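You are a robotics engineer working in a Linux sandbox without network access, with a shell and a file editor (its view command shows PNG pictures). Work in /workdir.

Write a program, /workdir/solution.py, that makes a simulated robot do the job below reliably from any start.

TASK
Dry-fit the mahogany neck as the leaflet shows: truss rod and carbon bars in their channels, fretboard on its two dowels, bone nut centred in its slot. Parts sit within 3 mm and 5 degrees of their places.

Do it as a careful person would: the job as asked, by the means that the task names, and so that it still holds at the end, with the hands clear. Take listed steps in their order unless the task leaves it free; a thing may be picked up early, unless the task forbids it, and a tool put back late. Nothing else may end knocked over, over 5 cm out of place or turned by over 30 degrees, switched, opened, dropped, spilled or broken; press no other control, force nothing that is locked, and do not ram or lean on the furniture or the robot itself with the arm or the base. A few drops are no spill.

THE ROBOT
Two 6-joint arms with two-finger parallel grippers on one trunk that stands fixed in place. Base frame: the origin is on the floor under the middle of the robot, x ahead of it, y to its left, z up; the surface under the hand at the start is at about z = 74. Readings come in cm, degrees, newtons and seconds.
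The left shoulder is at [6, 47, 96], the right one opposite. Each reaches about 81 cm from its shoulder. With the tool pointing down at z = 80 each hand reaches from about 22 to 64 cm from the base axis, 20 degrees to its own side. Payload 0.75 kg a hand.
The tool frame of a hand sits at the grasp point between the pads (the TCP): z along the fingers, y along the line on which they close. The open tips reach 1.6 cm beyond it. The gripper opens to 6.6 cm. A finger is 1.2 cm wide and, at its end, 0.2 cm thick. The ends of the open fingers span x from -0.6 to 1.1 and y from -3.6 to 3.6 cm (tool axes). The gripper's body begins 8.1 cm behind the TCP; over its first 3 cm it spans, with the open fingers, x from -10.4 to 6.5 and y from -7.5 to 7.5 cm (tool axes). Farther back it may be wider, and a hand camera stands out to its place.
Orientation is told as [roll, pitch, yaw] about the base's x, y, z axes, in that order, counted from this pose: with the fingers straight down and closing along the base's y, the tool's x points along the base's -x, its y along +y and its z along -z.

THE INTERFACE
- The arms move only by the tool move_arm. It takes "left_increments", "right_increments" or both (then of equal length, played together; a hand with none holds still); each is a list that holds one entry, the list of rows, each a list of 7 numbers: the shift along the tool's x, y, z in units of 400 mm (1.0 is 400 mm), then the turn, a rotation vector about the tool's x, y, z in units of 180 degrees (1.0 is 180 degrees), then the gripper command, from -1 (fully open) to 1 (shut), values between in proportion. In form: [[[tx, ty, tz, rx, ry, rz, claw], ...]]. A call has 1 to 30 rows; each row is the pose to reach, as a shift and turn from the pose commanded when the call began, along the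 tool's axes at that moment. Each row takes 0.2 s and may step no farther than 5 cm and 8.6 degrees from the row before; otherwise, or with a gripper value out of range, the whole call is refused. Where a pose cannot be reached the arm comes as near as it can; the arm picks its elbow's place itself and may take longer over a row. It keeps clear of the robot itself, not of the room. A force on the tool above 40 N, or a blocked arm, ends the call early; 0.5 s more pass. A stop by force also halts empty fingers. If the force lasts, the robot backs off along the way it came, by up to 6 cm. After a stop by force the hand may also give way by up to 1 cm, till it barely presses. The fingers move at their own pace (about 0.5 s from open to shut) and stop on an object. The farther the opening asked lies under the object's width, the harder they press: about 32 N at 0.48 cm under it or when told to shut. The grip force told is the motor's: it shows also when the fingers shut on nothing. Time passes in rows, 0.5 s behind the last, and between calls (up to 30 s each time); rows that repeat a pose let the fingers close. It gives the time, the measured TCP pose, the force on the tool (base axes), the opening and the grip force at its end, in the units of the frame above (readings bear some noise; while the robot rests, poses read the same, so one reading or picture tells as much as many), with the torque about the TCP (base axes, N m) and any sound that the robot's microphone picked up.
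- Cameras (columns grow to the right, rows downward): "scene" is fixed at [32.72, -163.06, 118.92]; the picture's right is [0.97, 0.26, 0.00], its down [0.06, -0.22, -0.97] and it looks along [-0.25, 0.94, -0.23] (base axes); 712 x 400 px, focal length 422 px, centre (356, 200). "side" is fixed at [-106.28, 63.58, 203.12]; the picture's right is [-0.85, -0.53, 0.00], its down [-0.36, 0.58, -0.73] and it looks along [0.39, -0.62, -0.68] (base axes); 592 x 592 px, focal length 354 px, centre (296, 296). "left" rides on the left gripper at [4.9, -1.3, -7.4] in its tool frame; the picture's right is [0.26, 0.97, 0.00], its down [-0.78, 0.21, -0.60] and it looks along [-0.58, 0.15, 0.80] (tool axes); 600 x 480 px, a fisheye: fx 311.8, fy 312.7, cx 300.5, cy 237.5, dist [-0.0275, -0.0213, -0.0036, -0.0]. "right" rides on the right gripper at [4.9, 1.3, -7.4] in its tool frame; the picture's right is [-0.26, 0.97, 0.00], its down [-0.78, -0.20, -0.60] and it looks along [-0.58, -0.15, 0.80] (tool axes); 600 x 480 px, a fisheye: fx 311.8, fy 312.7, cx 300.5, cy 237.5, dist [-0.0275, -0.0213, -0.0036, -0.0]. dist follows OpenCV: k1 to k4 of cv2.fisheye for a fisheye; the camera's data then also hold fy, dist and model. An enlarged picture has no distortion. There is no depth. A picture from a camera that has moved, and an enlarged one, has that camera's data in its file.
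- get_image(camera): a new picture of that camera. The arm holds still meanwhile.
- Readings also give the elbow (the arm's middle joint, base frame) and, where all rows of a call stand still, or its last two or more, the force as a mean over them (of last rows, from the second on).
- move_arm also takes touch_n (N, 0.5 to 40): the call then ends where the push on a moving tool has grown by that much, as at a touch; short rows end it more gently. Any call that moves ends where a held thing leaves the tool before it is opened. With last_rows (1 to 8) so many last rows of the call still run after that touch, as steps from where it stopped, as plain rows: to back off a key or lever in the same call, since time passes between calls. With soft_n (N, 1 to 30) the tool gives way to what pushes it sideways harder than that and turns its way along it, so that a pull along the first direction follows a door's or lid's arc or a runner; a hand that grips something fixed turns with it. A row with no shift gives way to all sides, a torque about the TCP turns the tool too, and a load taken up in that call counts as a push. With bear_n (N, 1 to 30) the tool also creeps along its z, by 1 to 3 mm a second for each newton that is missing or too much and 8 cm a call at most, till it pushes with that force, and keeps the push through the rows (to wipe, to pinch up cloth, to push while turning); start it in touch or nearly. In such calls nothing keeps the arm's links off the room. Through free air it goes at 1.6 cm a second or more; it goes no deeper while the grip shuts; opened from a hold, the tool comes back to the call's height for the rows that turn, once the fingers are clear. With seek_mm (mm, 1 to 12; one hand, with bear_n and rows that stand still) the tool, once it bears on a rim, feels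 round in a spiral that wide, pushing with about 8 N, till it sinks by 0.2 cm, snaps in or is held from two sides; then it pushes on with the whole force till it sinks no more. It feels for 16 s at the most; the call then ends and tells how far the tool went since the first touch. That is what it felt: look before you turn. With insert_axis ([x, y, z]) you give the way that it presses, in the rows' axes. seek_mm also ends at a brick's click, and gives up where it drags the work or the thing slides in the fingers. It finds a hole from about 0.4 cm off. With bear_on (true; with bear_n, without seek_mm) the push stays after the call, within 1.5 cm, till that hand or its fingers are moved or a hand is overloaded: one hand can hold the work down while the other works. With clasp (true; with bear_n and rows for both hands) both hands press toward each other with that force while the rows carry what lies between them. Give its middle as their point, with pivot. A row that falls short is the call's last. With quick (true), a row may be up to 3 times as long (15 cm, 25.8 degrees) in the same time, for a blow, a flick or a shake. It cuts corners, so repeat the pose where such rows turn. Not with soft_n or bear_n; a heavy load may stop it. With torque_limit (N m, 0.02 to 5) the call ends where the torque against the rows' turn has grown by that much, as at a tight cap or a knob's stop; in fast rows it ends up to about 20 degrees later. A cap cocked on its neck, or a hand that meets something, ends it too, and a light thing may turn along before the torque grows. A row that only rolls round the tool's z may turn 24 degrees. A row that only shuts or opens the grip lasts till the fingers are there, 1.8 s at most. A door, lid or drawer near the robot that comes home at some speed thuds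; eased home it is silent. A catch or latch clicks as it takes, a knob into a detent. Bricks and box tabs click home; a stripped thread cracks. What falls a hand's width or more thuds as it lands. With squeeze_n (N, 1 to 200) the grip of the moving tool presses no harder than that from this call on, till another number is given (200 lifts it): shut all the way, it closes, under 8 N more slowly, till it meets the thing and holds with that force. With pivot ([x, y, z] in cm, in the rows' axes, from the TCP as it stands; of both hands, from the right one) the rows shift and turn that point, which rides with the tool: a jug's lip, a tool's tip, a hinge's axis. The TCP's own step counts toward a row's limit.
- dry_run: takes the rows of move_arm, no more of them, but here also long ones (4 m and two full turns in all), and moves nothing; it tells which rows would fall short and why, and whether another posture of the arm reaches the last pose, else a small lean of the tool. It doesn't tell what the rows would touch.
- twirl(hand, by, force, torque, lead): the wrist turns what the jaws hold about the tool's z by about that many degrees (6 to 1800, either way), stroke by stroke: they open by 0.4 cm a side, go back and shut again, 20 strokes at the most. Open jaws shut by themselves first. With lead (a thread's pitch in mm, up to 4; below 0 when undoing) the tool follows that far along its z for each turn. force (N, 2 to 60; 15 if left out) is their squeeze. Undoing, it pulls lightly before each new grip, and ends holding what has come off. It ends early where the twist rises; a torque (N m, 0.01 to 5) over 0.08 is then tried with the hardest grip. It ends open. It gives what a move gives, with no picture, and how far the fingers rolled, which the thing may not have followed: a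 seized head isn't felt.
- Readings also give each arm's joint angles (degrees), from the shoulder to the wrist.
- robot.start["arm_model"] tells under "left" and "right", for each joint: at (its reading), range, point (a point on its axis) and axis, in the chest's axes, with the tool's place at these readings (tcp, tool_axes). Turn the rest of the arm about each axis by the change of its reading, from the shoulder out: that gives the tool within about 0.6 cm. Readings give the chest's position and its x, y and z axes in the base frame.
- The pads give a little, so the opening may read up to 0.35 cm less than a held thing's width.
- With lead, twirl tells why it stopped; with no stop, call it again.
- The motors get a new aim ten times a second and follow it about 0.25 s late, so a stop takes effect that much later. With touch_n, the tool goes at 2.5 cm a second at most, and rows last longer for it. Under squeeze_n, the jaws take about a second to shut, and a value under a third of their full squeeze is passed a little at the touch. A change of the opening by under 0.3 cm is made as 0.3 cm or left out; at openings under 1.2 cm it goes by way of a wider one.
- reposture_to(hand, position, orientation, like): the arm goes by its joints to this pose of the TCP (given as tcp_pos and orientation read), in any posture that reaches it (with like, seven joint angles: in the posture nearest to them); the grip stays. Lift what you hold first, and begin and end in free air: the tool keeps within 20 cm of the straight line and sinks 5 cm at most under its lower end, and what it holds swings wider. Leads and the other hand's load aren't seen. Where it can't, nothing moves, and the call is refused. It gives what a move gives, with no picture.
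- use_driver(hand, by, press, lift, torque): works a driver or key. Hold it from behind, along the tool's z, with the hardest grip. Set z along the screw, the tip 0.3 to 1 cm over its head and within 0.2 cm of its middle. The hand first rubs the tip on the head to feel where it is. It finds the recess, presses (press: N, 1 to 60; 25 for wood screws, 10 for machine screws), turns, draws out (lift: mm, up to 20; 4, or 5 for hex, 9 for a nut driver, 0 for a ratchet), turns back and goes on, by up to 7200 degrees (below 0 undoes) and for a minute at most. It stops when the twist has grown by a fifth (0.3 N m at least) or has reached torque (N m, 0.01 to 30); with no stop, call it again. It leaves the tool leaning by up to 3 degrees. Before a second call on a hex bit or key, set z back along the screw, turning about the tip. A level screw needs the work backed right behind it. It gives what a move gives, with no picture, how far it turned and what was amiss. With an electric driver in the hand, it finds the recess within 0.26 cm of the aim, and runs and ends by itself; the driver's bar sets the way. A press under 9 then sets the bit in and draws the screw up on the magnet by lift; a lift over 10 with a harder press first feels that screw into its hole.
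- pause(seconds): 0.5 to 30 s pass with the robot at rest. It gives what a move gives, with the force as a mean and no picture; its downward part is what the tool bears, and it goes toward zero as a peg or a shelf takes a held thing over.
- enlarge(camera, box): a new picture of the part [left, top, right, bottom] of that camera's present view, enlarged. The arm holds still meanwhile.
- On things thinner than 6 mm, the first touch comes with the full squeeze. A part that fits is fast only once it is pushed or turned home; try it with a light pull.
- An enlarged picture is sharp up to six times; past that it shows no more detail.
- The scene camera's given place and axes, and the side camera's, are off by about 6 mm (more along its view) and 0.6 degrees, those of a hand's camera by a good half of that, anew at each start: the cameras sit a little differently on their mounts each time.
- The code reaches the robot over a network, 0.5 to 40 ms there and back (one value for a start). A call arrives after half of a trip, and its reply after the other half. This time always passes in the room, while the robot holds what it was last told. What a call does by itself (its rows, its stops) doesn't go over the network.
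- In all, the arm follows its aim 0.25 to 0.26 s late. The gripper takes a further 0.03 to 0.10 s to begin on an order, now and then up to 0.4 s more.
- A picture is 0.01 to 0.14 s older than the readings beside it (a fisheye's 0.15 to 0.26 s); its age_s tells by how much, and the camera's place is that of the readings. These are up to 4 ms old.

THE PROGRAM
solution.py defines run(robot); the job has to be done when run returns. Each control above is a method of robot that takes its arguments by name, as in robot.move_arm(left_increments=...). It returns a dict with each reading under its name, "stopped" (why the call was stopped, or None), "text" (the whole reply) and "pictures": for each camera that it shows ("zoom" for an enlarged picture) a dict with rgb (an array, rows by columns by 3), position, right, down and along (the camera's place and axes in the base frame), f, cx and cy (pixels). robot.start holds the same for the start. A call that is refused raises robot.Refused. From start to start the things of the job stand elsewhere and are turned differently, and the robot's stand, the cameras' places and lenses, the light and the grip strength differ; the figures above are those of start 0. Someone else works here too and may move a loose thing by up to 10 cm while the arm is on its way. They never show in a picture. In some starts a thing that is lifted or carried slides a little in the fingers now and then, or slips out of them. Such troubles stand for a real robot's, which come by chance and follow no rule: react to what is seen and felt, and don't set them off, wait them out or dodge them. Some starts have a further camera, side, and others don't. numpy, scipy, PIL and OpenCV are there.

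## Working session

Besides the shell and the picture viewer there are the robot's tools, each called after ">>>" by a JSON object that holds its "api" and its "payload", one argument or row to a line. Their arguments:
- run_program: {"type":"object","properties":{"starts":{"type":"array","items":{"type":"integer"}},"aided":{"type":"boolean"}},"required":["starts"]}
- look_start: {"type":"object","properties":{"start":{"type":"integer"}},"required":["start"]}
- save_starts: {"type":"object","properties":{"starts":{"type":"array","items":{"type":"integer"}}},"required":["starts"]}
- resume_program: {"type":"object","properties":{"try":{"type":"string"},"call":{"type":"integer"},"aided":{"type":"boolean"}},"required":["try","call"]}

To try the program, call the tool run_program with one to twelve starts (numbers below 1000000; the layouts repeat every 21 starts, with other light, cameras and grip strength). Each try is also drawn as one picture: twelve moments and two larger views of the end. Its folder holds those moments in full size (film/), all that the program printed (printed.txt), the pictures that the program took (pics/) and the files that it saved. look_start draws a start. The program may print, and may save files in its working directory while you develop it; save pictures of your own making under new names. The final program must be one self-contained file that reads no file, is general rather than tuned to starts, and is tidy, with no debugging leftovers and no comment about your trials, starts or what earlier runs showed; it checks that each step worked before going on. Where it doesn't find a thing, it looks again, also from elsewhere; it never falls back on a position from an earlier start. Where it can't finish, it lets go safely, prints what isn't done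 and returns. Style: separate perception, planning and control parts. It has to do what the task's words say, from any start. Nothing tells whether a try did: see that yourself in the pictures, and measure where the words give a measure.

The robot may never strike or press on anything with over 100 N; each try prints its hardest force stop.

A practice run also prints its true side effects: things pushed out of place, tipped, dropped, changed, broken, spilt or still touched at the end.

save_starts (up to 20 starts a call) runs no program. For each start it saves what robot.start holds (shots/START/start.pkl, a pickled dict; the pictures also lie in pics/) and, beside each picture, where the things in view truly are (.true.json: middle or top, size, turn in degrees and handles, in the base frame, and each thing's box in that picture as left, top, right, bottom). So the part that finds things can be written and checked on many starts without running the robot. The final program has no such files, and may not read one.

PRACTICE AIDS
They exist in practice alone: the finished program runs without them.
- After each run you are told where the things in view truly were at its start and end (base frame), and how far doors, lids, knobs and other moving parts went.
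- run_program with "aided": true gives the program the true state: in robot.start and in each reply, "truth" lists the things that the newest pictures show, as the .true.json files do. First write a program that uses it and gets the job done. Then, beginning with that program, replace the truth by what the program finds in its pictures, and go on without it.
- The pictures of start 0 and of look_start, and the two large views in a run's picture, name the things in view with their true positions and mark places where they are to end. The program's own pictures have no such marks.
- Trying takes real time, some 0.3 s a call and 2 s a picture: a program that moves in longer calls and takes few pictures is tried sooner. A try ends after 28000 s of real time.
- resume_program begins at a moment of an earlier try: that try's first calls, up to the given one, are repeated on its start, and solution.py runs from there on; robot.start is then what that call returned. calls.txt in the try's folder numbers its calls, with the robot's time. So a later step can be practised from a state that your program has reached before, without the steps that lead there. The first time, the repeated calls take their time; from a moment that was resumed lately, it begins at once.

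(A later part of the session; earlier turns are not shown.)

>>> {"api": "run_program", "payload": {
  "starts": [4,7,6,11,1,2,5,16,17,14,18,15],
  "aided": true
}}

```text
start 4: the program ran to its end; ended at 243 s after 172 calls; force stops 0; side effects: none; picture: runs/035_start4/film.png
truly, at the start (base frame, cm): blue truss rod middle [47.5, -21.4, 75.8], turned -93.0 degrees; carbon bar middle [39.1, -21.0, 75.7], turned -93.0 degrees; carbon bar middle [43.3, -21.2, 75.7], turned -93.0 degrees; dotted fretboard middle [73.1, -19.6, 75.7], turned -85.0 degrees; black dowel middle [35.5, 1.7, 74.9], turned -36.0 degrees; black dowel middle [44.1, 4.2, 74.9], turned 38.0 degrees; bone top nut middle [36.3, 17.8, 74.6], turned 97.0 degrees; rod rest middle [43.3, -21.2, 74.8], turned -93.0 degrees; mahogany neck middle [58.0, -10.4, 76.0], turned -90.0 degrees; dowel block middle [44.5, 14.0, 75.0], turned -90.0 degrees; gold speed knob middle [42.7, -52.3, 76.5], turned 90.0 degrees; gold speed knob middle [48.5, -52.3, 76.5], turned 90.0 degrees; gold speed knob middle [42.7, -57.5, 76.5], turned 90.0 degrees; cream switch tip middle [48.5, -57.5, 77.0], turned 90.0 degrees; fretboard rest middle [73.1, -19.6, 74.7], turned -85.0 degrees; thumbwheel post middle [54.3, -57.5, 76.5], turned 90.0 degrees
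truly, at the end (base frame, cm): blue truss rod middle [47.5, -21.4, 75.8], turned -93.0 degrees; carbon bar middle [39.1, -21.0, 75.7], turned -93.0 degrees; carbon bar middle [43.3, -21.2, 75.7], turned -93.0 degrees; dotted fretboard middle [73.1, -19.6, 75.7], turned -85.0 degrees; black dowel middle [35.5, 1.7, 74.9], turned -36.0 degrees; black dowel middle [44.1, 4.2, 74.9], turned 38.0 degrees; bone top nut middle [36.3, 17.8, 74.6], turned 97.0 degrees; gold speed knob middle [42.7, -52.3, 76.5], turned 90.0 degrees; brown pickup box right lid wing middle [43.3, 45.7, 74.1], turned to 0.0 degrees (shut 90.0, open 0.0); gold speed knob middle [42.7, -57.5, 76.5], turned 90.0 degrees; gold speed knob middle [48.5, -52.3, 76.5], turned 90.0 degrees; rod rest middle [43.3, -21.2, 74.8], turned -93.0 degrees; cream switch tip middle [48.5, -57.5, 77.0], turned 90.0 degrees; gold speed knob middle [42.7, -62.7, 76.5], turned 90.0 degrees; thumbwheel post middle [54.3, -52.5, 76.5], turned 90.0 degrees; brown pickup box lid flap middle [54.5, 36.2, 74.1], turned to 0.0 degrees (shut 90.0, open 0.0)
truly, parts that move: brown pickup box right lid wing turns from 90 (shut) to 0 (open) degrees: 0 at the start, 0 to 0 on the way, 0 at the end; brown pickup box right back ear turns from 90 (shut) to 0 (open) degrees: 0 at the start, 0 to 0 on the way, 0 at the end; brown pickup box lid flap turns from 90 (shut) to 0 (open) degrees: 0 at the start, 0 to 0 on the way, 0 at the end; brown pickup box lid turns from 90 (shut) to 0 (open) degrees: 0 at the start, 0 to 0 on the way, 0 at the end; brown pickup box right side turns from 90 (shut) to 0 (open) degrees: 0 at the start, 0 to 0 on the way, 0 at the end; brown pickup box back wall turns from 90 (shut) to 0 (open) degrees: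 -0 at the start, -0 to -0 on the way, -0 at the end; brown pickup box left lid wing turns from 90 (shut) to 0 (open) degrees: 0 at the start, 0 to 0 on the way, 0 at the end

start 7: the program ran to its end; ended at 206 s after 142 calls; force stops 0; side effects: none; picture: runs/035_start7/film.png
truly, at the start (base frame, cm): blue truss rod middle [54.5, -22.0, 75.8], turned -86.0 degrees; carbon bar middle [46.1, -22.5, 75.7], turned -86.0 degrees; carbon bar middle [50.3, -22.2, 75.7], turned -86.0 degrees; dotted fretboard middle [74.9, -28.6, 75.7], turned -86.0 degrees; black dowel middle [47.6, 2.5, 74.9], turned -54.0 degrees; black dowel middle [48.2, -21.7, 74.9], turned 15.0 degrees; bone top nut middle [47.4, 16.9, 74.6], turned 24.0 degrees; dowel block middle [49.5, 9.0, 75.0], turned -90.0 degrees; rod rest middle [50.3, -22.2, 74.8], turned -86.0 degrees; mahogany neck middle [63.0, -15.4, 76.0], turned -90.0 degrees; gold speed knob middle [47.7, -57.3, 76.5], turned 90.0 degrees; brown pickup box lid flap middle [59.5, 31.2, 74.1], turned to 0.0 degrees (shut 90.0, open 0.0); gold speed knob middle [53.5, -57.3, 76.5], turned 90.0 degrees
truly, at the end (base frame, cm): blue truss rod middle [54.5, -22.0, 75.8], turned -86.0 degrees; carbon bar middle [46.1, -22.5, 75.7], turned -86.0 degrees; carbon bar middle [50.3, -22.2, 75.7], turned -86.0 degrees; dotted fretboard middle [74.9, -28.6, 75.7], turned -86.0 degrees; black dowel middle [47.6, 2.5, 74.9], turned -54.0 degrees; black dowel middle [48.2, -21.7, 74.9], turned 15.0 degrees; bone top nut middle [47.4, 16.9, 74.6], turned 24.0 degrees; rod rest middle [50.3, -22.2, 74.8], turned -86.0 degrees; mahogany neck middle [63.0, -15.4, 76.0], turned -90.0 degrees; gold speed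 knob middle [47.7, -57.3, 76.5], turned 90.0 degrees; gold speed knob middle [53.5, -57.3, 76.5], turned 90.0 degrees; fretboard rest middle [74.9, -28.6, 74.7], turned -86.0 degrees; brown pickup box right lid wing middle [48.2, 40.7, 74.1], turned to 0.0 degrees (shut 90.0, open 0.0); brown pickup box right back ear middle [47.2, 51.4, 74.1], turned to 0.0 degrees (shut 90.0, open 0.0); hardware board middle [60.5, -62.5, 75.4], turned -90.0 degrees; brass-saddled bridge middle [69.3, -62.5, 76.4], turned 0.0 degrees
truly, parts that move: brown pickup box lid flap turns from 90 (shut) to 0 (open) degrees: 0 at the start, 0 to 0 on the way, 0 at the end; brown pickup box right lid wing turns from 90 (shut) to 0 (open) degrees: 0 at the start, 0 to 0 on the way, 0 at the end; brown pickup box right back ear turns from 90 (shut) to 0 (open) degrees: 0 at the start, 0 to 0 on the way, 0 at the end; brown pickup box right side turns from 90 (shut) to 0 (open) degrees: 0 at the start, 0 to 0 on the way, 0 at the end; brown pickup box lid turns from 90 (shut) to 0 (open) degrees: 0 at the start, 0 to 0 on the way, 0 at the end; brown pickup box back wall turns from 90 (shut) to 0 (open) degrees: -0 at the start, -0 to -0 on the way, -0 at the end; brown pickup box left lid wing turns from 90 (shut) to 0 (open) degrees: 0 at the start, 0 to 0 on the way, 0 at the end; brown pickup box left back ear turns from 90 (shut) to 0 (open) degrees: 0 at the start, 0 to 0 on the way, 0 at the end

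start 6: the program ran to its end; ended at 296 s after 208 calls; force stops 0; side effects: none; picture: runs/035_start6/film.png
truly, at the start (base frame, cm): blue truss rod middle [41.5, -3.3, 75.8], turned -91.0 degrees; carbon bar middle [33.1, -3.2, 75.7], turned -91.0 degrees; carbon bar middle [37.3, -3.2, 75.7], turned -91.0 degrees; dotted fretboard middle [64.1, -2.0, 75.7], turned -91.0 degrees; black dowel middle [45.4, 20.0, 74.9], turned 20.0 degrees; black dowel middle [32.9, 19.4, 74.9], turned -76.0 degrees; bone top nut middle [62.0, 11.3, 76.6], turned -54.0 degrees; dowel block middle [39.5, 29.0, 75.0], turned -90.0 degrees; rod rest middle [37.3, -3.2, 74.8], turned -91.0 degrees; gold speed knob middle [37.7, -37.3, 76.5], turned 90.0 degrees; mahogany neck middle [53.0, 4.6, 76.0], turned -90.0 degrees; gold speed knob middle [43.5, -37.3, 76.5], turned 90.0 degrees; gold speed knob middle [37.7, -42.5, 76.5], turned 90.0 degrees; cream switch tip middle [43.5, -42.5, 77.0], turned 90.0 degrees; tailpiece stud middle [54.5, -37.5, 76.3], turned 90.0 degrees; brown pickup box lid flap middle [49.5, 51.2, 74.1], turned to 0.0 degrees (shut 90.0, open 0.0)
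truly, at the end (base frame, cm): blue truss rod middle [41.5, -3.3, 75.8], turned -91.0 degrees; carbon bar middle [33.1, -3.2, 75.7], turned -91.0 degrees; carbon bar middle [37.3, -3.2, 75.7], turned -91.0 degrees; dotted fretboard middle [63.7, -3.2, 75.7], turned -92.0 degrees; black dowel middle [45.4, 20.0, 74.9], turned 20.0 degrees; black dowel middle [32.9, 19.4, 74.9], turned -76.0 degrees; bone top nut middle [61.9, 10.1, 76.6], turned -55.0 degrees; gold speed knob middle [37.7, -37.3, 76.5], turned 90.0 degrees; gold speed knob middle [37.7, -42.5, 76.5], turned 90.0 degrees; gold speed knob middle [37.7, -47.7, 76.5], turned 90.0 degrees; cream switch tip middle [43.5, -42.5, 77.0], turned 90.0 degrees; gold speed knob middle [43.5, -37.3, 76.5], turned 90.0 degrees; knurled switch nut middle [43.5, -47.7, 76.7], turned 90.0 degrees; dowel block middle [39.5, 29.0, 75.0], turned -90.0 degrees; thumbwheel post middle [49.3, -37.5, 76.5], turned 90.0 degrees; thumbwheel post middle [49.3, -42.5, 76.5], turned 90.0 degrees
truly, parts that move: brown pickup box lid flap turns from 90 (shut) to 0 (open) degrees: 0 at the start, 0 to 0 on the way, 0 at the end; brown pickup box right lid wing turns from 90 (shut) to 0 (open) degrees: 0 at the start, 0 to 0 on the way, 0 at the end; brown pickup box lid turns from 90 (shut) to 0 (open) degrees: 0 at the start, 0 to 0 on the way, 0 at the end; brown pickup box right back ear turns from 90 (shut) to 0 (open) degrees: 0 at the start, 0 to 0 on the way, 0 at the end; brown pickup box left lid wing turns from 90 (shut) to 0 (open) degrees: 0 at the start, 0 to 0 on the way, 0 at the end

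start 11: the program ran to its end; ended at 253 s after 171 calls; force stops 0; side effects: none; picture: runs/035_start11/film.png
truly, at the start (base frame, cm): blue truss rod middle [40.7, -27.0, 75.8], turned -90.0 degrees; carbon bar middle [32.3, -26.9, 75.7], turned -90.0 degrees; carbon bar middle [36.5, -27.0, 75.7], turned -90.0 degrees; dotted fretboard middle [59.9, -32.1, 75.7], turned -90.0 degrees; black dowel middle [36.2, 14.3, 74.9], turned -35.0 degrees; black dowel middle [38.3, 0.4, 74.9], turned -84.0 degrees; bone top nut middle [26.9, -9.8, 74.6], turned -92.0 degrees; dowel block middle [33.1, 0.1, 75.0], turned -72.0 degrees; rod rest middle [36.5, -27.0, 74.8], turned -90.0 degrees; mahogany neck middle [48.0, -20.4, 76.0], turned -90.0 degrees; brown pickup box lid flap middle [44.5, 26.2, 74.1], turned to 0.0 degrees (shut 90.0, open 0.0); fretboard rest middle [59.9, -32.1, 74.7], turned -90.0 degrees; gold speed knob middle [38.5, -62.3, 76.5], turned 90.0 degrees; gold speed knob middle [32.7, -62.3, 76.5], turned 90.0 degrees; thumbwheel post middle [44.3, -62.5, 76.5], turned 90.0 degrees; brown pickup box right lid wing middle [33.3, 35.7, 74.1], turned to 0.0 degrees (shut 90.0, open 0.0)
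truly, at the end (base frame, cm): blue truss rod middle [40.7, -27.0, 75.8], turned -90.0 degrees; carbon bar middle [32.3, -26.9, 75.7], turned -90.0 degrees; carbon bar middle [36.5, -27.0, 75.7], turned -90.0 degrees; dotted fretboard middle [59.9, -32.1, 75.7], turned -90.0 degrees; black dowel middle [36.2, 14.3, 74.9], turned -35.0 degrees; black dowel middle [38.3, 0.4, 74.9], turned -84.0 degrees; bone top nut middle [26.9, -9.8, 74.6], turned -92.0 degrees; brown pickup box right lid wing middle [33.3, 35.7, 74.1], turned to 0.0 degrees (shut 90.0, open 0.0); brown pickup box right back ear middle [32.2, 46.4, 74.1], turned to 0.0 degrees (shut 90.0, open 0.0); rod rest middle [36.5, -27.0, 74.8], turned -90.0 degrees; brown pickup box right side middle [32.2, 57.2, 74.1], turned to 0.0 degrees (shut 90.0, open 0.0); brown pickup box lid middle [44.5, 36.0, 74.1], turned to 0.0 degrees (shut 90.0, open 0.0); brown pickup box back wall middle [44.5, 46.3, 74.1], turned to -0.0 degrees (shut 90.0, open 0.0); gold speed knob middle [32.7, -62.3, 76.5], turned 90.0 degrees; brown pickup box lid flap middle [44.5, 26.2, 74.1], turned to 0.0 degrees (shut 90.0, open 0.0); gold speed knob middle [38.5, -62.3, 76.5], turned 90.0 degrees
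truly, parts that move: brown pickup box lid flap turns from 90 (shut) to 0 (open) degrees: 0 at the start, 0 to 0 on the way, 0 at the end; brown pickup box right lid wing turns from 90 (shut) to 0 (open) degrees: 0 at the start, 0 to 0 on the way, 0 at the end; brown pickup box right back ear turns from 90 (shut) to 0 (open) degrees: 0 at the start, 0 to 0 on the way, 0 at the end; brown pickup box right side turns from 90 (shut) to 0 (open) degrees: 0 at the start, 0 to 0 on the way, 0 at the end; brown pickup box lid turns from 90 (shut) to 0 (open) degrees: 0 at the start, 0 to 0 on the way, 0 at the end; brown pickup box back wall turns from 90 (shut) to 0 (open) degrees: -0 at the start, -0 to -0 on the way, -0 at the end; brown pickup box left lid wing turns from 90 (shut) to 0 (open) degrees: 0 at the start, 0 to 0 on the way, 0 at the end

start 1: the program ran to its end; ended at 1812 s after 1162 calls; force stops 0; side effects: none; picture: runs/035_start1/film.png
truly, at the start (base frame, cm): blue truss rod middle [44.2, -4.9, 75.8], turned -94.0 degrees; carbon bar middle [35.9, -4.2, 75.7], turned -94.0 degrees; carbon bar middle [40.1, -4.5, 75.7], turned -94.0 degrees; dotted fretboard middle [64.9, 6.5, 75.7], turned -92.0 degrees; black dowel middle [31.3, 26.9, 74.9], turned 118.0 degrees; black dowel middle [29.8, 5.8, 74.9], turned -135.0 degrees; bone top nut middle [60.1, 15.7, 74.6], turned -104.0 degrees; rod rest middle [40.1, -4.5, 74.8], turned -94.0 degrees; dowel block middle [39.5, 29.0, 75.0], turned -90.0 degrees; mahogany neck middle [53.0, 4.6, 76.0], turned -90.0 degrees; gold speed knob middle [37.7, -37.3, 76.5], turned 90.0 degrees; gold speed knob middle [43.5, -37.3, 76.5], turned 90.0 degrees
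truly, at the end (base frame, cm): blue truss rod middle [53.0, -5.8, 76.6], turned -90.0 degrees; carbon bar middle [36.1, -3.7, 75.7], turned -96.0 degrees; carbon bar middle [51.9, -3.9, 76.7], turned -90.0 degrees; dotted fretboard middle [64.9, 6.5, 75.7], turned -92.0 degrees; black dowel middle [29.8, 5.8, 74.9], turned -135.0 degrees; bone top nut middle [60.1, 15.7, 74.6], turned -104.0 degrees; gold speed knob middle [37.7, -42.5, 76.5], turned 90.0 degrees; gold speed knob middle [37.7, -37.3, 76.5], turned 90.0 degrees; gold speed knob middle [37.7, -47.7, 76.5], turned 90.0 degrees; cream switch tip middle [43.5, -42.5, 77.0], turned 90.0 degrees; gold speed knob middle [43.5, -37.3, 76.5], turned 90.0 degrees; knurled switch nut middle [43.5, -47.7, 76.7], turned 90.0 degrees; dowel block middle [39.5, 29.0, 75.0], turned -90.0 degrees; thumbwheel post middle [49.3, -42.5, 76.5], turned 90.0 degrees; thumbwheel post middle [49.3, -37.5, 76.5], turned 90.0 degrees; cream switch ring middle [49.3, -47.7, 76.6], turned -90.0 degrees
truly, parts that move: brown pickup box right lid wing turns from 90 (shut) to 0 (open) degrees: 0 at the start, 0 to 0 on the way, 0 at the end; brown pickup box lid flap turns from 90 (shut) to 0 (open) degrees: 0 at the start, 0 to 0 on the way, 0 at the end; brown pickup box lid turns from 90 (shut) to 0 (open) degrees: 0 at the start, 0 to 0 on the way, 0 at the end; brown pickup box right back ear turns from 90 (shut) to 0 (open) degrees: 0 at the start, 0 to 0 on the way, 0 at the end; brown pickup box left lid wing turns from 90 (shut) to 0 (open) degrees: 0 at the start, 0 to 0 on the way, 0 at the end

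start 2: the program ran to its end; ended at 1890 s after 1155 calls; force stops 0; side effects: none; picture: runs/035_start2/film.png
truly, at the start (base frame, cm): blue truss rod middle [47.9, -20.5, 75.8], turned -83.0 degrees; carbon bar middle [39.5, -21.5, 75.7], turned -83.0 degrees; carbon bar middle [43.7, -21.0, 75.7], turned -83.0 degrees; dotted fretboard middle [67.8, -23.9, 75.7], turned -90.0 degrees; black dowel middle [49.8, 11.0, 74.9], turned 37.0 degrees; black dowel middle [45.9, 6.0, 74.9], turned 60.0 degrees; bone top nut middle [41.6, -19.4, 74.6], turned 109.0 degrees; dowel block middle [41.4, 11.6, 75.0], turned -97.0 degrees; rod rest middle [43.7, -21.0, 74.8], turned -83.0 degrees; mahogany neck middle [58.0, -15.4, 76.0], turned -90.0 degrees
truly, at the end (base frame, cm): blue truss rod middle [58.0, -25.7, 76.6], turned -90.0 degrees; carbon bar middle [56.9, -23.9, 76.7], turned -90.0 degrees; carbon bar middle [59.2, -23.8, 76.7], turned -90.0 degrees; dotted fretboard middle [65.8, -23.2, 75.7], turned -89.0 degrees; black dowel middle [59.2, -2.2, 76.8], turned 105.0 degrees; bone top nut middle [41.6, -19.4, 74.6], turned 109.0 degrees; brown pickup box right lid wing middle [43.2, 40.7, 74.1], turned to 0.0 degrees (shut 90.0, open 0.0); gold speed knob middle [42.7, -57.3, 76.5], turned 90.0 degrees; rod rest middle [43.7, -21.0, 74.8], turned -83.0 degrees; gold speed knob middle [42.7, -62.5, 76.5], turned 90.0 degrees; gold speed knob middle [48.5, -57.3, 76.5], turned 90.0 degrees; brown pickup box right side middle [42.2, 62.2, 74.1], turned to 0.0 degrees (shut 90.0, open 0.0); brown pickup box lid middle [54.5, 41.1, 74.1], turned to 0.0 degrees (shut 90.0, open 0.0); brown pickup box lid flap middle [54.5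, 31.2, 74.1], turned to 0.0 degrees (shut 90.0, open 0.0); cream switch tip middle [48.5, -62.5, 77.0], turned 90.0 degrees; brown pickup box back wall middle [54.5, 51.4, 74.1], turned to -0.0 degrees (shut 90.0, open 0.0)
truly, parts that move: brown pickup box right lid wing turns from 90 (shut) to 0 (open) degrees: 0 at the start, 0 to 0 on the way, 0 at the end; brown pickup box right back ear turns from 90 (shut) to 0 (open) degrees: 0 at the start, 0 to 0 on the way, 0 at the end; brown pickup box right side turns from 90 (shut) to 0 (open) degrees: 0 at the start, 0 to 0 on the way, 0 at the end; brown pickup box lid turns from 90 (shut) to 0 (open) degrees: 0 at the start, 0 to 0 on the way, 0 at the end; brown pickup box lid flap turns from 90 (shut) to 0 (open) degrees: 0 at the start, 0 to 0 on the way, 0 at the end; brown pickup box back wall turns from 90 (shut) to 0 (open) degrees: -0 at the start, -0 to -0 on the way, -0 at the end; brown pickup box left lid wing turns from 90 (shut) to 0 (open) degrees: 0 at the start, 0 to 0 on the way, 0 at the end; brown pickup box left back ear turns from 90 (shut) to 0 (open) degrees: 0 at the start, 0 to 0 on the way, 0 at the end

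start 5: the program ran to its end; ended at 1668 s after 1017 calls; force stops 0; side effects: none; picture: runs/035_start5/film.png
truly, at the start (base frame, cm): blue truss rod middle [49.9, -21.6, 75.8], turned -93.0 degrees; carbon bar middle [41.5, -21.2, 75.7], turned -93.0 degrees; carbon bar middle [45.7, -21.4, 75.7], turned -93.0 degrees; dotted fretboard middle [69.5, -21.9, 75.7], turned -90.0 degrees; black dowel middle [37.0, 18.0, 74.9], turned 50.0 degrees; black dowel middle [52.6, 5.7, 74.9], turned 41.0 degrees; bone top nut middle [47.7, -10.7, 75.5], turned -96.0 degrees; dowel block middle [44.5, 9.0, 75.0], turned -90.0 degrees; rod rest middle [45.7, -21.4, 74.8], turned -93.0 degrees; mahogany neck middle [58.0, -15.4, 76.0], turned -90.0 degrees; brown pickup box lid flap middle [54.5, 31.2, 74.1], turned to 0.0 degrees (shut 90.0, open 0.0)
truly, at the end (base frame, cm): blue truss rod middle [58.0, -25.8, 76.6], turned -90.0 degrees; carbon bar middle [56.9, -24.0, 76.7], turned -90.0 degrees; carbon bar middle [59.2, -24.1, 76.7], turned -90.0 degrees; dotted fretboard middle [75.2, -22.7, 75.7], turned -97.0 degrees; black dowel middle [59.3, -44.6, 76.8], turned -62.0 degrees; bone top nut middle [47.7, -10.8, 75.4], turned -96.0 degrees; brown pickup box right lid wing middle [43.2, 40.7, 74.1], turned to 0.0 degrees (shut 90.0, open 0.0); brown pickup box right back ear middle [42.2, 51.4, 74.1], turned to 0.0 degrees (shut 90.0, open 0.0); gold speed knob middle [42.7, -57.3, 76.5], turned 90.0 degrees; rod rest middle [45.6, -21.4, 74.8], turned -93.0 degrees; gold speed knob middle [42.7, -62.5, 76.5], turned 90.0 degrees; gold speed knob middle [48.5, -57.3, 76.5], turned 90.0 degrees; brown pickup box right side middle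 [42.2, 62.2, 74.1], turned to 0.0 degrees (shut 90.0, open 0.0); brown pickup box lid middle [54.5, 41.1, 74.1], turned to 0.0 degrees (shut 90.0, open 0.0); brown pickup box lid flap middle [54.5, 31.2, 74.1], turned to 0.0 degrees (shut 90.0, open 0.0); cream switch tip middle [48.5, -62.5, 77.0], turned 90.0 degrees
truly, parts that move: brown pickup box lid flap turns from 90 (shut) to 0 (open) degrees: 0 at the start, 0 to 0 on the way, 0 at the end; brown pickup box right lid wing turns from 90 (shut) to 0 (open) degrees: 0 at the start, 0 to 0 on the way, 0 at the end; brown pickup box right back ear turns from 90 (shut) to 0 (open) degrees: 0 at the start, 0 to 0 on the way, 0 at the end; brown pickup box right side turns from 90 (shut) to 0 (open) degrees: 0 at the start, 0 to 0 on the way, 0 at the end; brown pickup box lid turns from 90 (shut) to 0 (open) degrees: 0 at the start, 0 to 0 on the way, 0 at the end; brown pickup box back wall turns from 90 (shut) to 0 (open) degrees: -0 at the start, -0 to -0 on the way, -0 at the end; brown pickup box left lid wing turns from 90 (shut) to 0 (open) degrees: 0 at the start, 0 to 0 on the way, 0 at the end

start 16: the program ran to its end; ended at 1437 s after 927 calls; force stops 0; side effects: none; picture: runs/035_start16/film.png
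truly, at the start (base frame, cm): blue truss rod middle [47.9, -32.7, 75.8], turned -90.0 degrees; carbon bar middle [39.5, -32.7, 75.7], turned -90.0 degrees; carbon bar middle [43.7, -32.7, 75.7], turned -90.0 degrees; dotted fretboard middle [68.1, -19.3, 75.7], turned -89.0 degrees; black dowel middle [35.7, -1.9, 74.9], turned 45.0 degrees; black dowel middle [35.9, 1.2, 74.9], turned -71.0 degrees; bone top nut middle [49.9, 3.9, 74.6], turned 99.0 degrees; dowel block middle [44.5, 4.0, 75.0], turned -90.0 degrees; rod rest middle [43.7, -32.7, 74.8], turned -90.0 degrees; brown pickup box lid flap middle [54.5, 26.2, 74.1], turned to 0.0 degrees (shut 90.0, open 0.0); mahogany neck middle [58.0, -20.4, 76.0], turned -90.0 degrees; brown pickup box right lid wing middle [43.2, 35.7, 74.1], turned to 0.0 degrees (shut 90.0, open 0.0); fretboard rest middle [68.1, -19.3, 74.7], turned -89.0 degrees
truly, at the end (base frame, cm): blue truss rod middle [58.0, -30.8, 76.6], turned -90.0 degrees; carbon bar middle [56.8, -28.9, 76.7], turned -90.0 degrees; carbon bar middle [59.1, -28.9, 76.7], turned -90.0 degrees; dotted fretboard middle [76.1, -21.3, 75.2], turned -101.0 degrees; black dowel middle [59.2, -49.6, 76.8], turned -14.0 degrees; bone top nut middle [49.9, 3.9, 74.6], turned 99.0 degrees; brown pickup box right back ear middle [42.2, 46.4, 74.1], turned to 0.0 degrees (shut 90.0, open 0.0); brown pickup box right lid wing middle [43.2, 35.7, 74.1], turned to 0.0 degrees (shut 90.0, open 0.0); rod rest middle [43.4, -32.7, 74.8], turned -90.0 degrees; brown pickup box right side middle [42.2, 57.2, 74.1], turned to 0.0 degrees (shut 90.0, open 0.0); gold speed knob middle [42.7, -62.3, 76.5], turned 90.0 degrees; brown pickup box lid middle [54.5,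 36.1, 74.1], turned to 0.0 degrees (shut 90.0, open 0.0); brown pickup box back wall middle [54.5, 46.4, 74.1], turned to -0.0 degrees (shut 90.0, open 0.0); gold speed knob middle [48.5, -62.3, 76.5], turned 90.0 degrees; gold speed knob middle [42.7, -67.5, 76.5], turned 90.0 degrees; brown pickup box lid flap middle [54.5, 26.2, 74.1], turned to 0.0 degrees (shut 90.0, open 0.0)
truly, parts that move: brown pickup box lid flap turns from 90 (shut) to 0 (open) degrees: 0 at the start, 0 to 0 on the way, 0 at the end; brown pickup box right lid wing turns from 90 (shut) to 0 (open) degrees: 0 at the start, 0 to 0 on the way, 0 at the end; brown pickup box right back ear turns from 90 (shut) to 0 (open) degrees: 0 at the start, 0 to 0 on the way, 0 at the end; brown pickup box right side turns from 90 (shut) to 0 (open) degrees: 0 at the start, 0 to 0 on the way, 0 at the end; brown pickup box lid turns from 90 (shut) to 0 (open) degrees: 0 at the start, 0 to 0 on the way, 0 at the end; brown pickup box back wall turns from 90 (shut) to 0 (open) degrees: -0 at the start, -0 to -0 on the way, -0 at the end; brown pickup box right front ear turns from 90 (shut) to 0 (open) degrees: -0 at the start, -0 to -0 on the way, -0 at the end; brown pickup box left lid wing turns from 90 (shut) to 0 (open) degrees: 0 at the start, 0 to 0 on the way, 0 at the end

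start 17: the program ran to its end; ended at 1730 s after 1104 calls; force stops 0; side effects: none; picture: runs/035_start17/film.png
truly, at the start (base frame, cm): blue truss rod middle [47.9, -23.6, 75.8], turned -92.0 degrees; carbon bar middle [39.5, -23.3, 75.7], turned -92.0 degrees; carbon bar middle [43.7, -23.4, 75.7], turned -92.0 degrees; dotted fretboard middle [68.7, -18.6, 75.7], turned -87.0 degrees; black dowel middle [48.8, 19.0, 74.9], turned 64.0 degrees; bone top nut middle [38.1, -0.6, 74.6], turned -157.0 degrees; dowel block middle [44.5, 9.0, 75.0], turned -90.0 degrees; rod rest middle [43.7, -23.4, 74.8], turned -92.0 degrees; mahogany neck middle [58.0, -15.4, 76.0], turned -90.0 degrees; brown pickup box lid flap middle [54.5, 31.2, 74.1], turned to 0.0 degrees (shut 90.0, open 0.0); gold speed knob middle [42.7, -57.3, 76.5], turned 90.0 degrees; fretboard rest middle [68.7, -18.6, 74.7], turned -87.0 degrees
truly, at the end (base frame, cm): blue truss rod middle [58.0, -25.8, 76.6], turned -90.0 degrees; carbon bar middle [56.9, -23.9, 76.7], turned -90.0 degrees; carbon bar middle [59.2, -24.0, 76.7], turned -90.0 degrees; dotted fretboard middle [72.0, -18.4, 75.7], turned -93.0 degrees; black dowel middle [59.3, -2.4, 77.0], turned 0.0 degrees; bone top nut middle [38.1, -0.6, 74.6], turned -157.0 degrees; brown pickup box right lid wing middle [43.2, 40.7, 74.1], turned to 0.0 degrees (shut 90.0, open 0.0); brown pickup box right back ear middle [42.2, 51.4, 74.1], turned to 0.0 degrees (shut 90.0, open 0.0); gold speed knob middle [42.7, -57.3, 76.5], turned 90.0 degrees; rod rest middle [43.7, -23.4, 74.8], turned -92.0 degrees; gold speed knob middle [42.7, -62.5, 76.5], turned 90.0 degrees; brown pickup box right side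 middle [42.2, 62.2, 74.1], turned to 0.0 degrees (shut 90.0, open 0.0); gold speed knob middle [48.5, -57.3, 76.5], turned 90.0 degrees; brown pickup box lid middle [54.5, 41.1, 74.1], turned to 0.0 degrees (shut 90.0, open 0.0); brown pickup box lid flap middle [54.5, 31.2, 74.1], turned to 0.0 degrees (shut 90.0, open 0.0); brown pickup box back wall middle [54.5, 51.4, 74.1], turned to -0.0 degrees (shut 90.0, open 0.0)
truly, parts that move: brown pickup box lid flap turns from 90 (shut) to 0 (open) degrees: 0 at the start, 0 to 0 on the way, 0 at the end; brown pickup box right lid wing turns from 90 (shut) to 0 (open) degrees: 0 at the start, 0 to 0 on the way, 0 at the end; brown pickup box right back ear turns from 90 (shut) to 0 (open) degrees: 0 at the start, 0 to 0 on the way, 0 at the end; brown pickup box right side turns from 90 (shut) to 0 (open) degrees: 0 at the start, 0 to 0 on the way, 0 at the end; brown pickup box lid turns from 90 (shut) to 0 (open) degrees: 0 at the start, 0 to 0 on the way, 0 at the end; brown pickup box back wall turns from 90 (shut) to 0 (open) degrees: -0 at the start, -0 to -0 on the way, -0 at the end; brown pickup box left lid wing turns from 90 (shut) to 0 (open) degrees: 0 at the start, 0 to 0 on the way, 0 at the end; brown pickup box left back ear turns from 90 (shut) to 0 (open) degrees: 0 at the start, 0 to 0 on the way, 0 at the end

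start 14: the program ran to its end; ended at 1689 s after 1084 calls; force stops 0; side effects: none; picture: runs/035_start14/film.png
truly, at the start (base frame, cm): blue truss rod middle [36.1, -23.2, 75.8], turned -89.0 degrees; carbon bar middle [27.7, -23.3, 75.7], turned -89.0 degrees; carbon bar middle [31.9, -23.2, 75.7], turned -89.0 degrees; dotted fretboard middle [61.4, -25.8, 75.7], turned -82.0 degrees; black dowel middle [34.7, 17.2, 74.9], turned 126.0 degrees; black dowel middle [29.2, 2.5, 74.9], turned -136.0 degrees; bone top nut middle [26.6, -13.0, 75.5], turned 79.0 degrees; dowel block middle [34.5, 9.0, 75.0], turned -90.0 degrees; mahogany neck middle [48.0, -15.4, 76.0], turned -90.0 degrees; rod rest middle [31.9, -23.2, 74.8], turned -89.0 degrees; brown pickup box lid flap middle [44.5, 31.2, 74.1], turned to 0.0 degrees (shut 90.0, open 0.0); fretboard rest middle [61.4, -25.8, 74.7], turned -82.0 degrees; brown pickup box right lid wing middle [33.3, 40.7, 74.1], turned to 0.0 degrees (shut 90.0, open 0.0); gold speed knob middle [32.7, -57.3, 76.5], turned 90.0 degrees; gold speed knob middle [38.5, -57.3, 76.5], turned 90.0 degrees
truly, at the end (base frame, cm): blue truss rod middle [48.0, -25.9, 76.6], turned -90.0 degrees; carbon bar middle [46.9, -24.0, 76.7], turned -90.0 degrees; carbon bar middle [49.1, -24.0, 76.7], turned -90.0 degrees; dotted fretboard middle [47.9, -24.2, 77.4], turned -90.0 degrees; black dowel middle [49.2, -2.4, 76.8], turned -155.0 degrees; bone top nut middle [47.8, -0.2, 77.4], turned -180.0 degrees; brown pickup box right lid wing middle [33.3, 40.7, 74.1], turned to 0.0 degrees (shut 90.0, open 0.0); brown pickup box right back ear middle [32.2, 51.4, 74.1], turned to 0.0 degrees (shut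 90.0, open 0.0); gold speed knob middle [32.7, -57.3, 76.5], turned 90.0 degrees; rod rest middle [31.9, -23.2, 74.8], turned -89.0 degrees; brown pickup box lid middle [44.5, 41.0, 74.1], turned to 0.0 degrees (shut 90.0, open 0.0); gold speed knob middle [38.5, -57.3, 76.5], turned 90.0 degrees; brown pickup box lid flap middle [44.5, 31.2, 74.1], turned to 0.0 degrees (shut 90.0, open 0.0); gold speed knob middle [32.7, -62.5, 76.5], turned 90.0 degrees; brown pickup box back wall middle [44.5, 51.3, 74.1], turned to -0.0 degrees (shut 90.0, open 0.0); brown pickup box right side middle [32.2, 62.2, 74.1], turned to 0.0 degrees (shut 90.0, open 0.0)
truly, parts that move: brown pickup box lid flap turns from 90 (shut) to 0 (open) degrees: 0 at the start, 0 to 0 on the way, 0 at the end; brown pickup box right lid wing turns from 90 (shut) to 0 (open) degrees: 0 at the start, 0 to 0 on the way, 0 at the end; brown pickup box right back ear turns from 90 (shut) to 0 (open) degrees: 0 at the start, 0 to 0 on the way, 0 at the end; brown pickup box lid turns from 90 (shut) to 0 (open) degrees: 0 at the start, 0 to 0 on the way, 0 at the end; brown pickup box back wall turns from 90 (shut) to 0 (open) degrees: -0 at the start, -0 to -0 on the way, -0 at the end; brown pickup box right side turns from 90 (shut) to 0 (open) degrees: 0 at the start, 0 to 0 on the way, 0 at the end; brown pickup box left lid wing turns from 90 (shut) to 0 (open) degrees: 0 at the start, 0 to 0 on the way, 0 at the end; brown pickup box left back ear turns from 90 (shut) to 0 (open) degrees: 0 at the start, 0 to 0 on the way, 0 at the end

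start 18: the program ran to its end; ended at 1555 s after 987 calls; force stops 0; side effects: none; picture: runs/035_start18/film.png
truly, at the start (base frame, cm): blue truss rod middle [43.8, -20.2, 75.8], turned -87.0 degrees; carbon bar middle [35.5, -20.7, 75.7], turned -87.0 degrees; carbon bar middle [39.7, -20.5, 75.7], turned -87.0 degrees; dotted fretboard middle [63.8, -28.8, 75.7], turned -90.0 degrees; black dowel middle [45.4, 11.9, 74.9], turned 150.0 degrees; black dowel middle [30.0, 7.8, 74.9], turned 160.0 degrees; bone top nut middle [60.7, -12.9, 75.5], turned 82.0 degrees; rod rest middle [39.7, -20.5, 74.8], turned -87.0 degrees; dowel block middle [39.5, 9.0, 75.0], turned -90.0 degrees; mahogany neck middle [53.0, -15.4, 76.0], turned -90.0 degrees; gold speed knob middle [37.7, -57.3, 76.5], turned 90.0 degrees; gold speed knob middle [43.5, -57.3, 76.5], turned 90.0 degrees; fretboard rest middle [63.8, -28.8, 74.7], turned -90.0 degrees; thumbwheel post middle [49.3, -57.5, 76.5], turned 90.0 degrees; gold speed knob middle [37.7, -62.5, 76.5], turned 90.0 degrees; cream switch tip middle [43.5, -62.5, 77.0], turned 90.0 degrees
truly, at the end (base frame, cm): blue truss rod middle [53.0, -25.8, 76.6], turned -90.0 degrees; carbon bar middle [51.9, -23.9, 76.7], turned -90.0 degrees; carbon bar middle [54.2, -23.9, 76.7], turned -90.0 degrees; dotted fretboard middle [53.0, -24.0, 77.4], turned -90.0 degrees; black dowel middle [54.2, -2.3, 76.8], turned 96.0 degrees; bone top nut middle [52.9, -0.2, 77.4], turned 0.0 degrees; brown pickup box right lid wing middle [38.3, 40.7, 74.1], turned to 0.0 degrees (shut 90.0, open 0.0); brown pickup box right back ear middle [37.2, 51.4, 74.1], turned to 0.0 degrees (shut 90.0, open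 0.0); gold speed knob middle [43.5, -57.3, 76.5], turned 90.0 degrees; brown pickup box lid middle [49.5, 41.0, 74.1], turned to 0.0 degrees (shut 90.0, open 0.0); rod rest middle [39.6, -20.5, 74.8], turned -86.0 degrees; brown pickup box right side middle [37.2, 62.2, 74.1], turned to 0.0 degrees (shut 90.0, open 0.0); brown pickup box lid flap middle [49.5, 31.2, 74.1], turned to 0.0 degrees (shut 90.0, open 0.0); brown pickup box back wall middle [49.5, 51.3, 74.1], turned to -0.0 degrees (shut 90.0, open 0.0); thumbwheel post middle [49.3, -57.5, 76.5], turned 90.0 degrees; gold speed knob middle [37.7, -67.7, 76.5], turned 90.0 degrees
truly, parts that move: brown pickup box right lid wing turns from 90 (shut) to 0 (open) degrees: 0 at the start, 0 to 0 on the way, 0 at the end; brown pickup box right back ear turns from 90 (shut) to 0 (open) degrees: 0 at the start, 0 to 0 on the way, 0 at the end; brown pickup box lid turns from 90 (shut) to 0 (open) degrees: 0 at the start, 0 to 0 on the way, 0 at the end; brown pickup box right side turns from 90 (shut) to 0 (open) degrees: 0 at the start, 0 to 0 on the way, 0 at the end; brown pickup box lid flap turns from 90 (shut) to 0 (open) degrees: 0 at the start, 0 to 0 on the way, 0 at the end; brown pickup box back wall turns from 90 (shut) to 0 (open) degrees: -0 at the start, -0 to -0 on the way, -0 at the end; brown pickup box left lid wing turns from 90 (shut) to 0 (open) degrees: 0 at the start, 0 to 0 on the way, 0 at the end; brown pickup box left back ear turns from 90 (shut) to 0 (open) degrees: 0 at the start, 0 to 0 on the way, 0 at the end

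start 15: the program ran to its end; ended at 2121 s after 1289 calls; force stops 0; side effects: none; picture: runs/035_start15/film.png
truly, at the start (base frame, cm): blue truss rod middle [43.0, -26.5, 75.8], turned -89.0 degrees; carbon bar middle [34.6, -26.6, 75.7], turned -89.0 degrees; carbon bar middle [38.8, -26.5, 75.7], turned -89.0 degrees; dotted fretboard middle [66.4, -31.8, 75.7], turned -83.0 degrees; black dowel middle [44.0, 10.1, 74.9], turned -106.0 degrees; black dowel middle [30.4, -4.0, 74.9], turned 123.0 degrees; bone top nut middle [36.1, -23.5, 74.6], turned -63.0 degrees; dowel block middle [39.5, 4.0, 75.0], turned -90.0 degrees; rod rest middle [38.8, -26.5, 74.8], turned -89.0 degrees; mahogany neck middle [53.0, -20.4, 76.0], turned -90.0 degrees; gold speed knob middle [43.5, -62.3, 76.5], turned 90.0 degrees; gold speed knob middle [37.7, -62.3, 76.5], turned 90.0 degrees; brown pickup box lid flap middle [49.5, 26.2, 74.1], turned to 0.0 degrees (shut 90.0, open 0.0); thumbwheel post middle [49.3, -62.5, 76.5], turned 90.0 degrees; cream switch tip middle [43.5, -67.5, 77.0], turned 90.0 degrees; gold speed knob middle [37.7, -67.5, 76.5], turned 90.0 degrees
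truly, at the end (base frame, cm): blue truss rod middle [53.0, -30.8, 76.6], turned -90.0 degrees; carbon bar middle [51.8, -28.8, 76.7], turned -90.0 degrees; carbon bar middle [38.9, -26.4, 75.7], turned -89.0 degrees; dotted fretboard middle [66.4, -31.8, 75.7], turned -83.0 degrees; black dowel middle [44.0, 10.1, 74.9], turned -106.0 degrees; black dowel middle [30.4, -4.0, 74.9], turned 123.0 degrees; bone top nut middle [36.2, -4.2, 74.6], turned 179.0 degrees; brown pickup box right back ear middle [37.2, 46.4, 74.1], turned to 0.0 degrees (shut 90.0, open 0.0); brown pickup box right lid wing middle [38.3, 35.7, 74.1], turned to 0.0 degrees (shut 90.0, open 0.0); rod rest middle [38.8, -26.5, 74.8], turned -89.0 degrees; brown pickup box right side middle [37.2, 57.2, 74.1], turned to 0.0 degrees (shut 90.0, open 0.0); brown pickup box lid middle [49.5, 36.0, 74.1], turned to 0.0 degrees (shut 90.0, open 0.0); brown pickup box back wall middle [49.5, 46.3, 74.1], turned to -0.0 degrees (shut 90.0, open 0.0); brown pickup box lid flap middle [49.5, 26.2, 74.1], turned to 0.0 degrees (shut 90.0, open 0.0); gold speed knob middle [37.7, -67.5, 76.5], turned 90.0 degrees; brown pickup box middle [49.5, 57.2, 74.1], turned -180.0 degrees
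truly, parts that move: brown pickup box lid flap turns from 90 (shut) to 0 (open) degrees: 0 at the start, 0 to 0 on the way, 0 at the end; brown pickup box right back ear turns from 90 (shut) to 0 (open) degrees: 0 at the start, 0 to 0 on the way, 0 at the end; brown pickup box right lid wing turns from 90 (shut) to 0 (open) degrees: 0 at the start, 0 to 0 on the way, 0 at the end; brown pickup box right side turns from 90 (shut) to 0 (open) degrees: 0 at the start, 0 to 0 on the way, 0 at the end; brown pickup box lid turns from 90 (shut) to 0 (open) degrees: 0 at the start, 0 to 0 on the way, 0 at the end; brown pickup box back wall turns from 90 (shut) to 0 (open) degrees: -0 at the start, -0 to -0 on the way, -0 at the end; brown pickup box left lid wing turns from 90 (shut) to 0 (open) degrees: 0 at the start, 0 to 0 on the way, 0 at the end; brown pickup box right front ear turns from 90 (shut) to 0 (open) degrees: -0 at the start, -0 to -0 on the way, -0 at the end
```

```bash
cd /workdir; cat brief.sh log.sh; for s in 4 7 6 11; do echo == $s; grep -E "TRUE|sank|force|^q|Setback|Trouble|halt" runs/035_start$s/out.txt | cut -c1-330 | head -14; done
```

```text
#!/bin/bash
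# brief.sh run start : one line per step
grep -E "plan|OFFS|Setb|HALT|NOWAY|gripped|None|Trace|Error|END|seated|Not fit|inside|sank" runs/$1_start$2/out.txt | sed -E 's/^\[ *([0-9]+) c([0-9]+) [0-9]+s\] OFFSETS/ o\1/; s/^\[.*\] gripped/ g/; s/^\[.*\] inside/ in/; s/^ +(land[^s]*)?sank/ s/; s/ +sank//g; s/ tip \[.* q / q /; s/([[ (-])0\./\1./g' | cut -c1-${3:-230} | awk '/^ [ogis]/{printf "%s",$0;next}{printf "\n%s\n",$0}' | grep -v '^$'
#!/bin/bash
# log.sh run start [from-pattern] [width]
sed -n "/${3:-plan}/,\$p" runs/$1_start$2/out.txt | grep -v "  look " | cut -c1-${4:-170}
== 4
q [19. 68. 43. -8. 27. 15.] z [ 0.72  0.19 -0.67]
 TRUE fretboard [15.1 -9.2 75.7] y5 t0 oard rest [15.1 -9.2 74.7] y5 t0 wel block [-13.5 24.4 75] y0 t0
   sank 4N[0 0 0]   sank 4N[-0.98 0.29 0.02]   sank 4N[-1.41 0.33 -0.03]
 force [9.1, 2.9, -0.3]
 TRUE fretboard [15.1 -9.2 75.7] y5 t0 oard rest [15.1 -9.2 74.7] y5 t0 wel block [-13.5 24.4 75] y0 t0
q [19. 67. 43. -8. 26. 14.] z [ 0.72  0.19 -0.67]
 TRUE fretboard [15.1 -9.2 75.7] y5 t0 oard rest [15.1 -9.2 74.7] y5 t0 wel block [-13.5 24.4 75] y0 t0
   sank 9N[0 0 0]   sank 9N[-1.17 0.26 -0.03]   sank 9N[-1.38 0.35 -0.02]
 force [8.7, 2.2, 4.4]
 TRUE fretboard [15.1 -9.2 75.7] y5 t0 oard rest [15.1 -9.2 74.7] y5 t0 wel block [-13.5 24.4 75] y0 t0
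== 7
    raise Trouble("no hand can press there")
<run_path>.Trouble: no hand can press there
== 6
q [33. 64. 42. -5. 44.  4.] z [ 0.43  0.25 -0.87]
 TRUE fretboard [11 -6.6 75.7] y-1 t0 oard rest [11.1 -6.6 74.7] y-1 t0 wel block [-13.5 24.4 75] y0 t0
   sank 4N[0 0 0]   sank 4N[-0.4 -0.3 -0.01]   sank 4N[-0.68 -0.9 -0.02]   sank 4N[-0.7 -1.85 0]   sank 4N[-0.68 -2.75 -0.01]   sank 4N[-0.68 -3.11 0]
 force [7.5, 7.0, 1.6]
 TRUE fretboard [10.9 -7.2 75.7] y-1 t0 oard rest [11.1 -6.6 74.7] y-1 t0 wel block [-13.5 24.4 75] y0 t0
q [32. 62. 46. -5. 42.  4.] z [ 0.43  0.25 -0.87]
 TRUE fretboard [10.8 -7.2 75.7] y-1 t0 oard rest [11.1 -6.6 74.7] y-1 t0
   sank 9N[0 0 0]   sank 9N[-0.36 -0.22 0.01]   sank 9N[-0.68 -0.7 0.01]   sank 9N[-0.82 -1.37 0]   sank 9N[-0.9 -2.27 0.01]   sank 9N[-0.86 -3.1 0.04]
 force [6.7, 6.5, 3.1]
 TRUE fretboard [10.7 -7.8 75.7] y-2 t0 oard rest [11 -6.7 74.7] y-1 t0
== 11
q [ -58.   49.   67.   -4.   64. -114.] z [ 0.  0. -1.]
 TRUE fretboard [11.9 -11.7 75.7] y0 t0 wel block [-14.9 20.5 75] y18 t0
   sank 4N[0 0 0]   sank 4N[-0.21 0.18 0.01]   sank 4N[-0.82 0.32 0.02]   sank 4N[-1.08 0.34 0.01]
 force [5.7, -5.6, 2.6]
 TRUE fretboard [11.9 -11.7 75.7] y0 t0 wel block [-15 20.5 75] y18 t0
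q [ -59.   49.   68.   -4.   64. -115.] z [ 0.  0. -1.]
 TRUE fretboard [11.9 -11.7 75.7] y0 t0 wel block [-15 20.5 75] y18 t0
   sank 9N[0 0 0]   sank 9N[-0.28 0.3 0.03]   sank 9N[-0.72 0.49 0.02]   sank 9N[-1.04 0.52 0.04]
 force [5.6, -5.6, 5.9]
 TRUE fretboard [11.9 -11.7 75.7] y0 t0 wel block [-15.1 20.5 75] y18 t0
```

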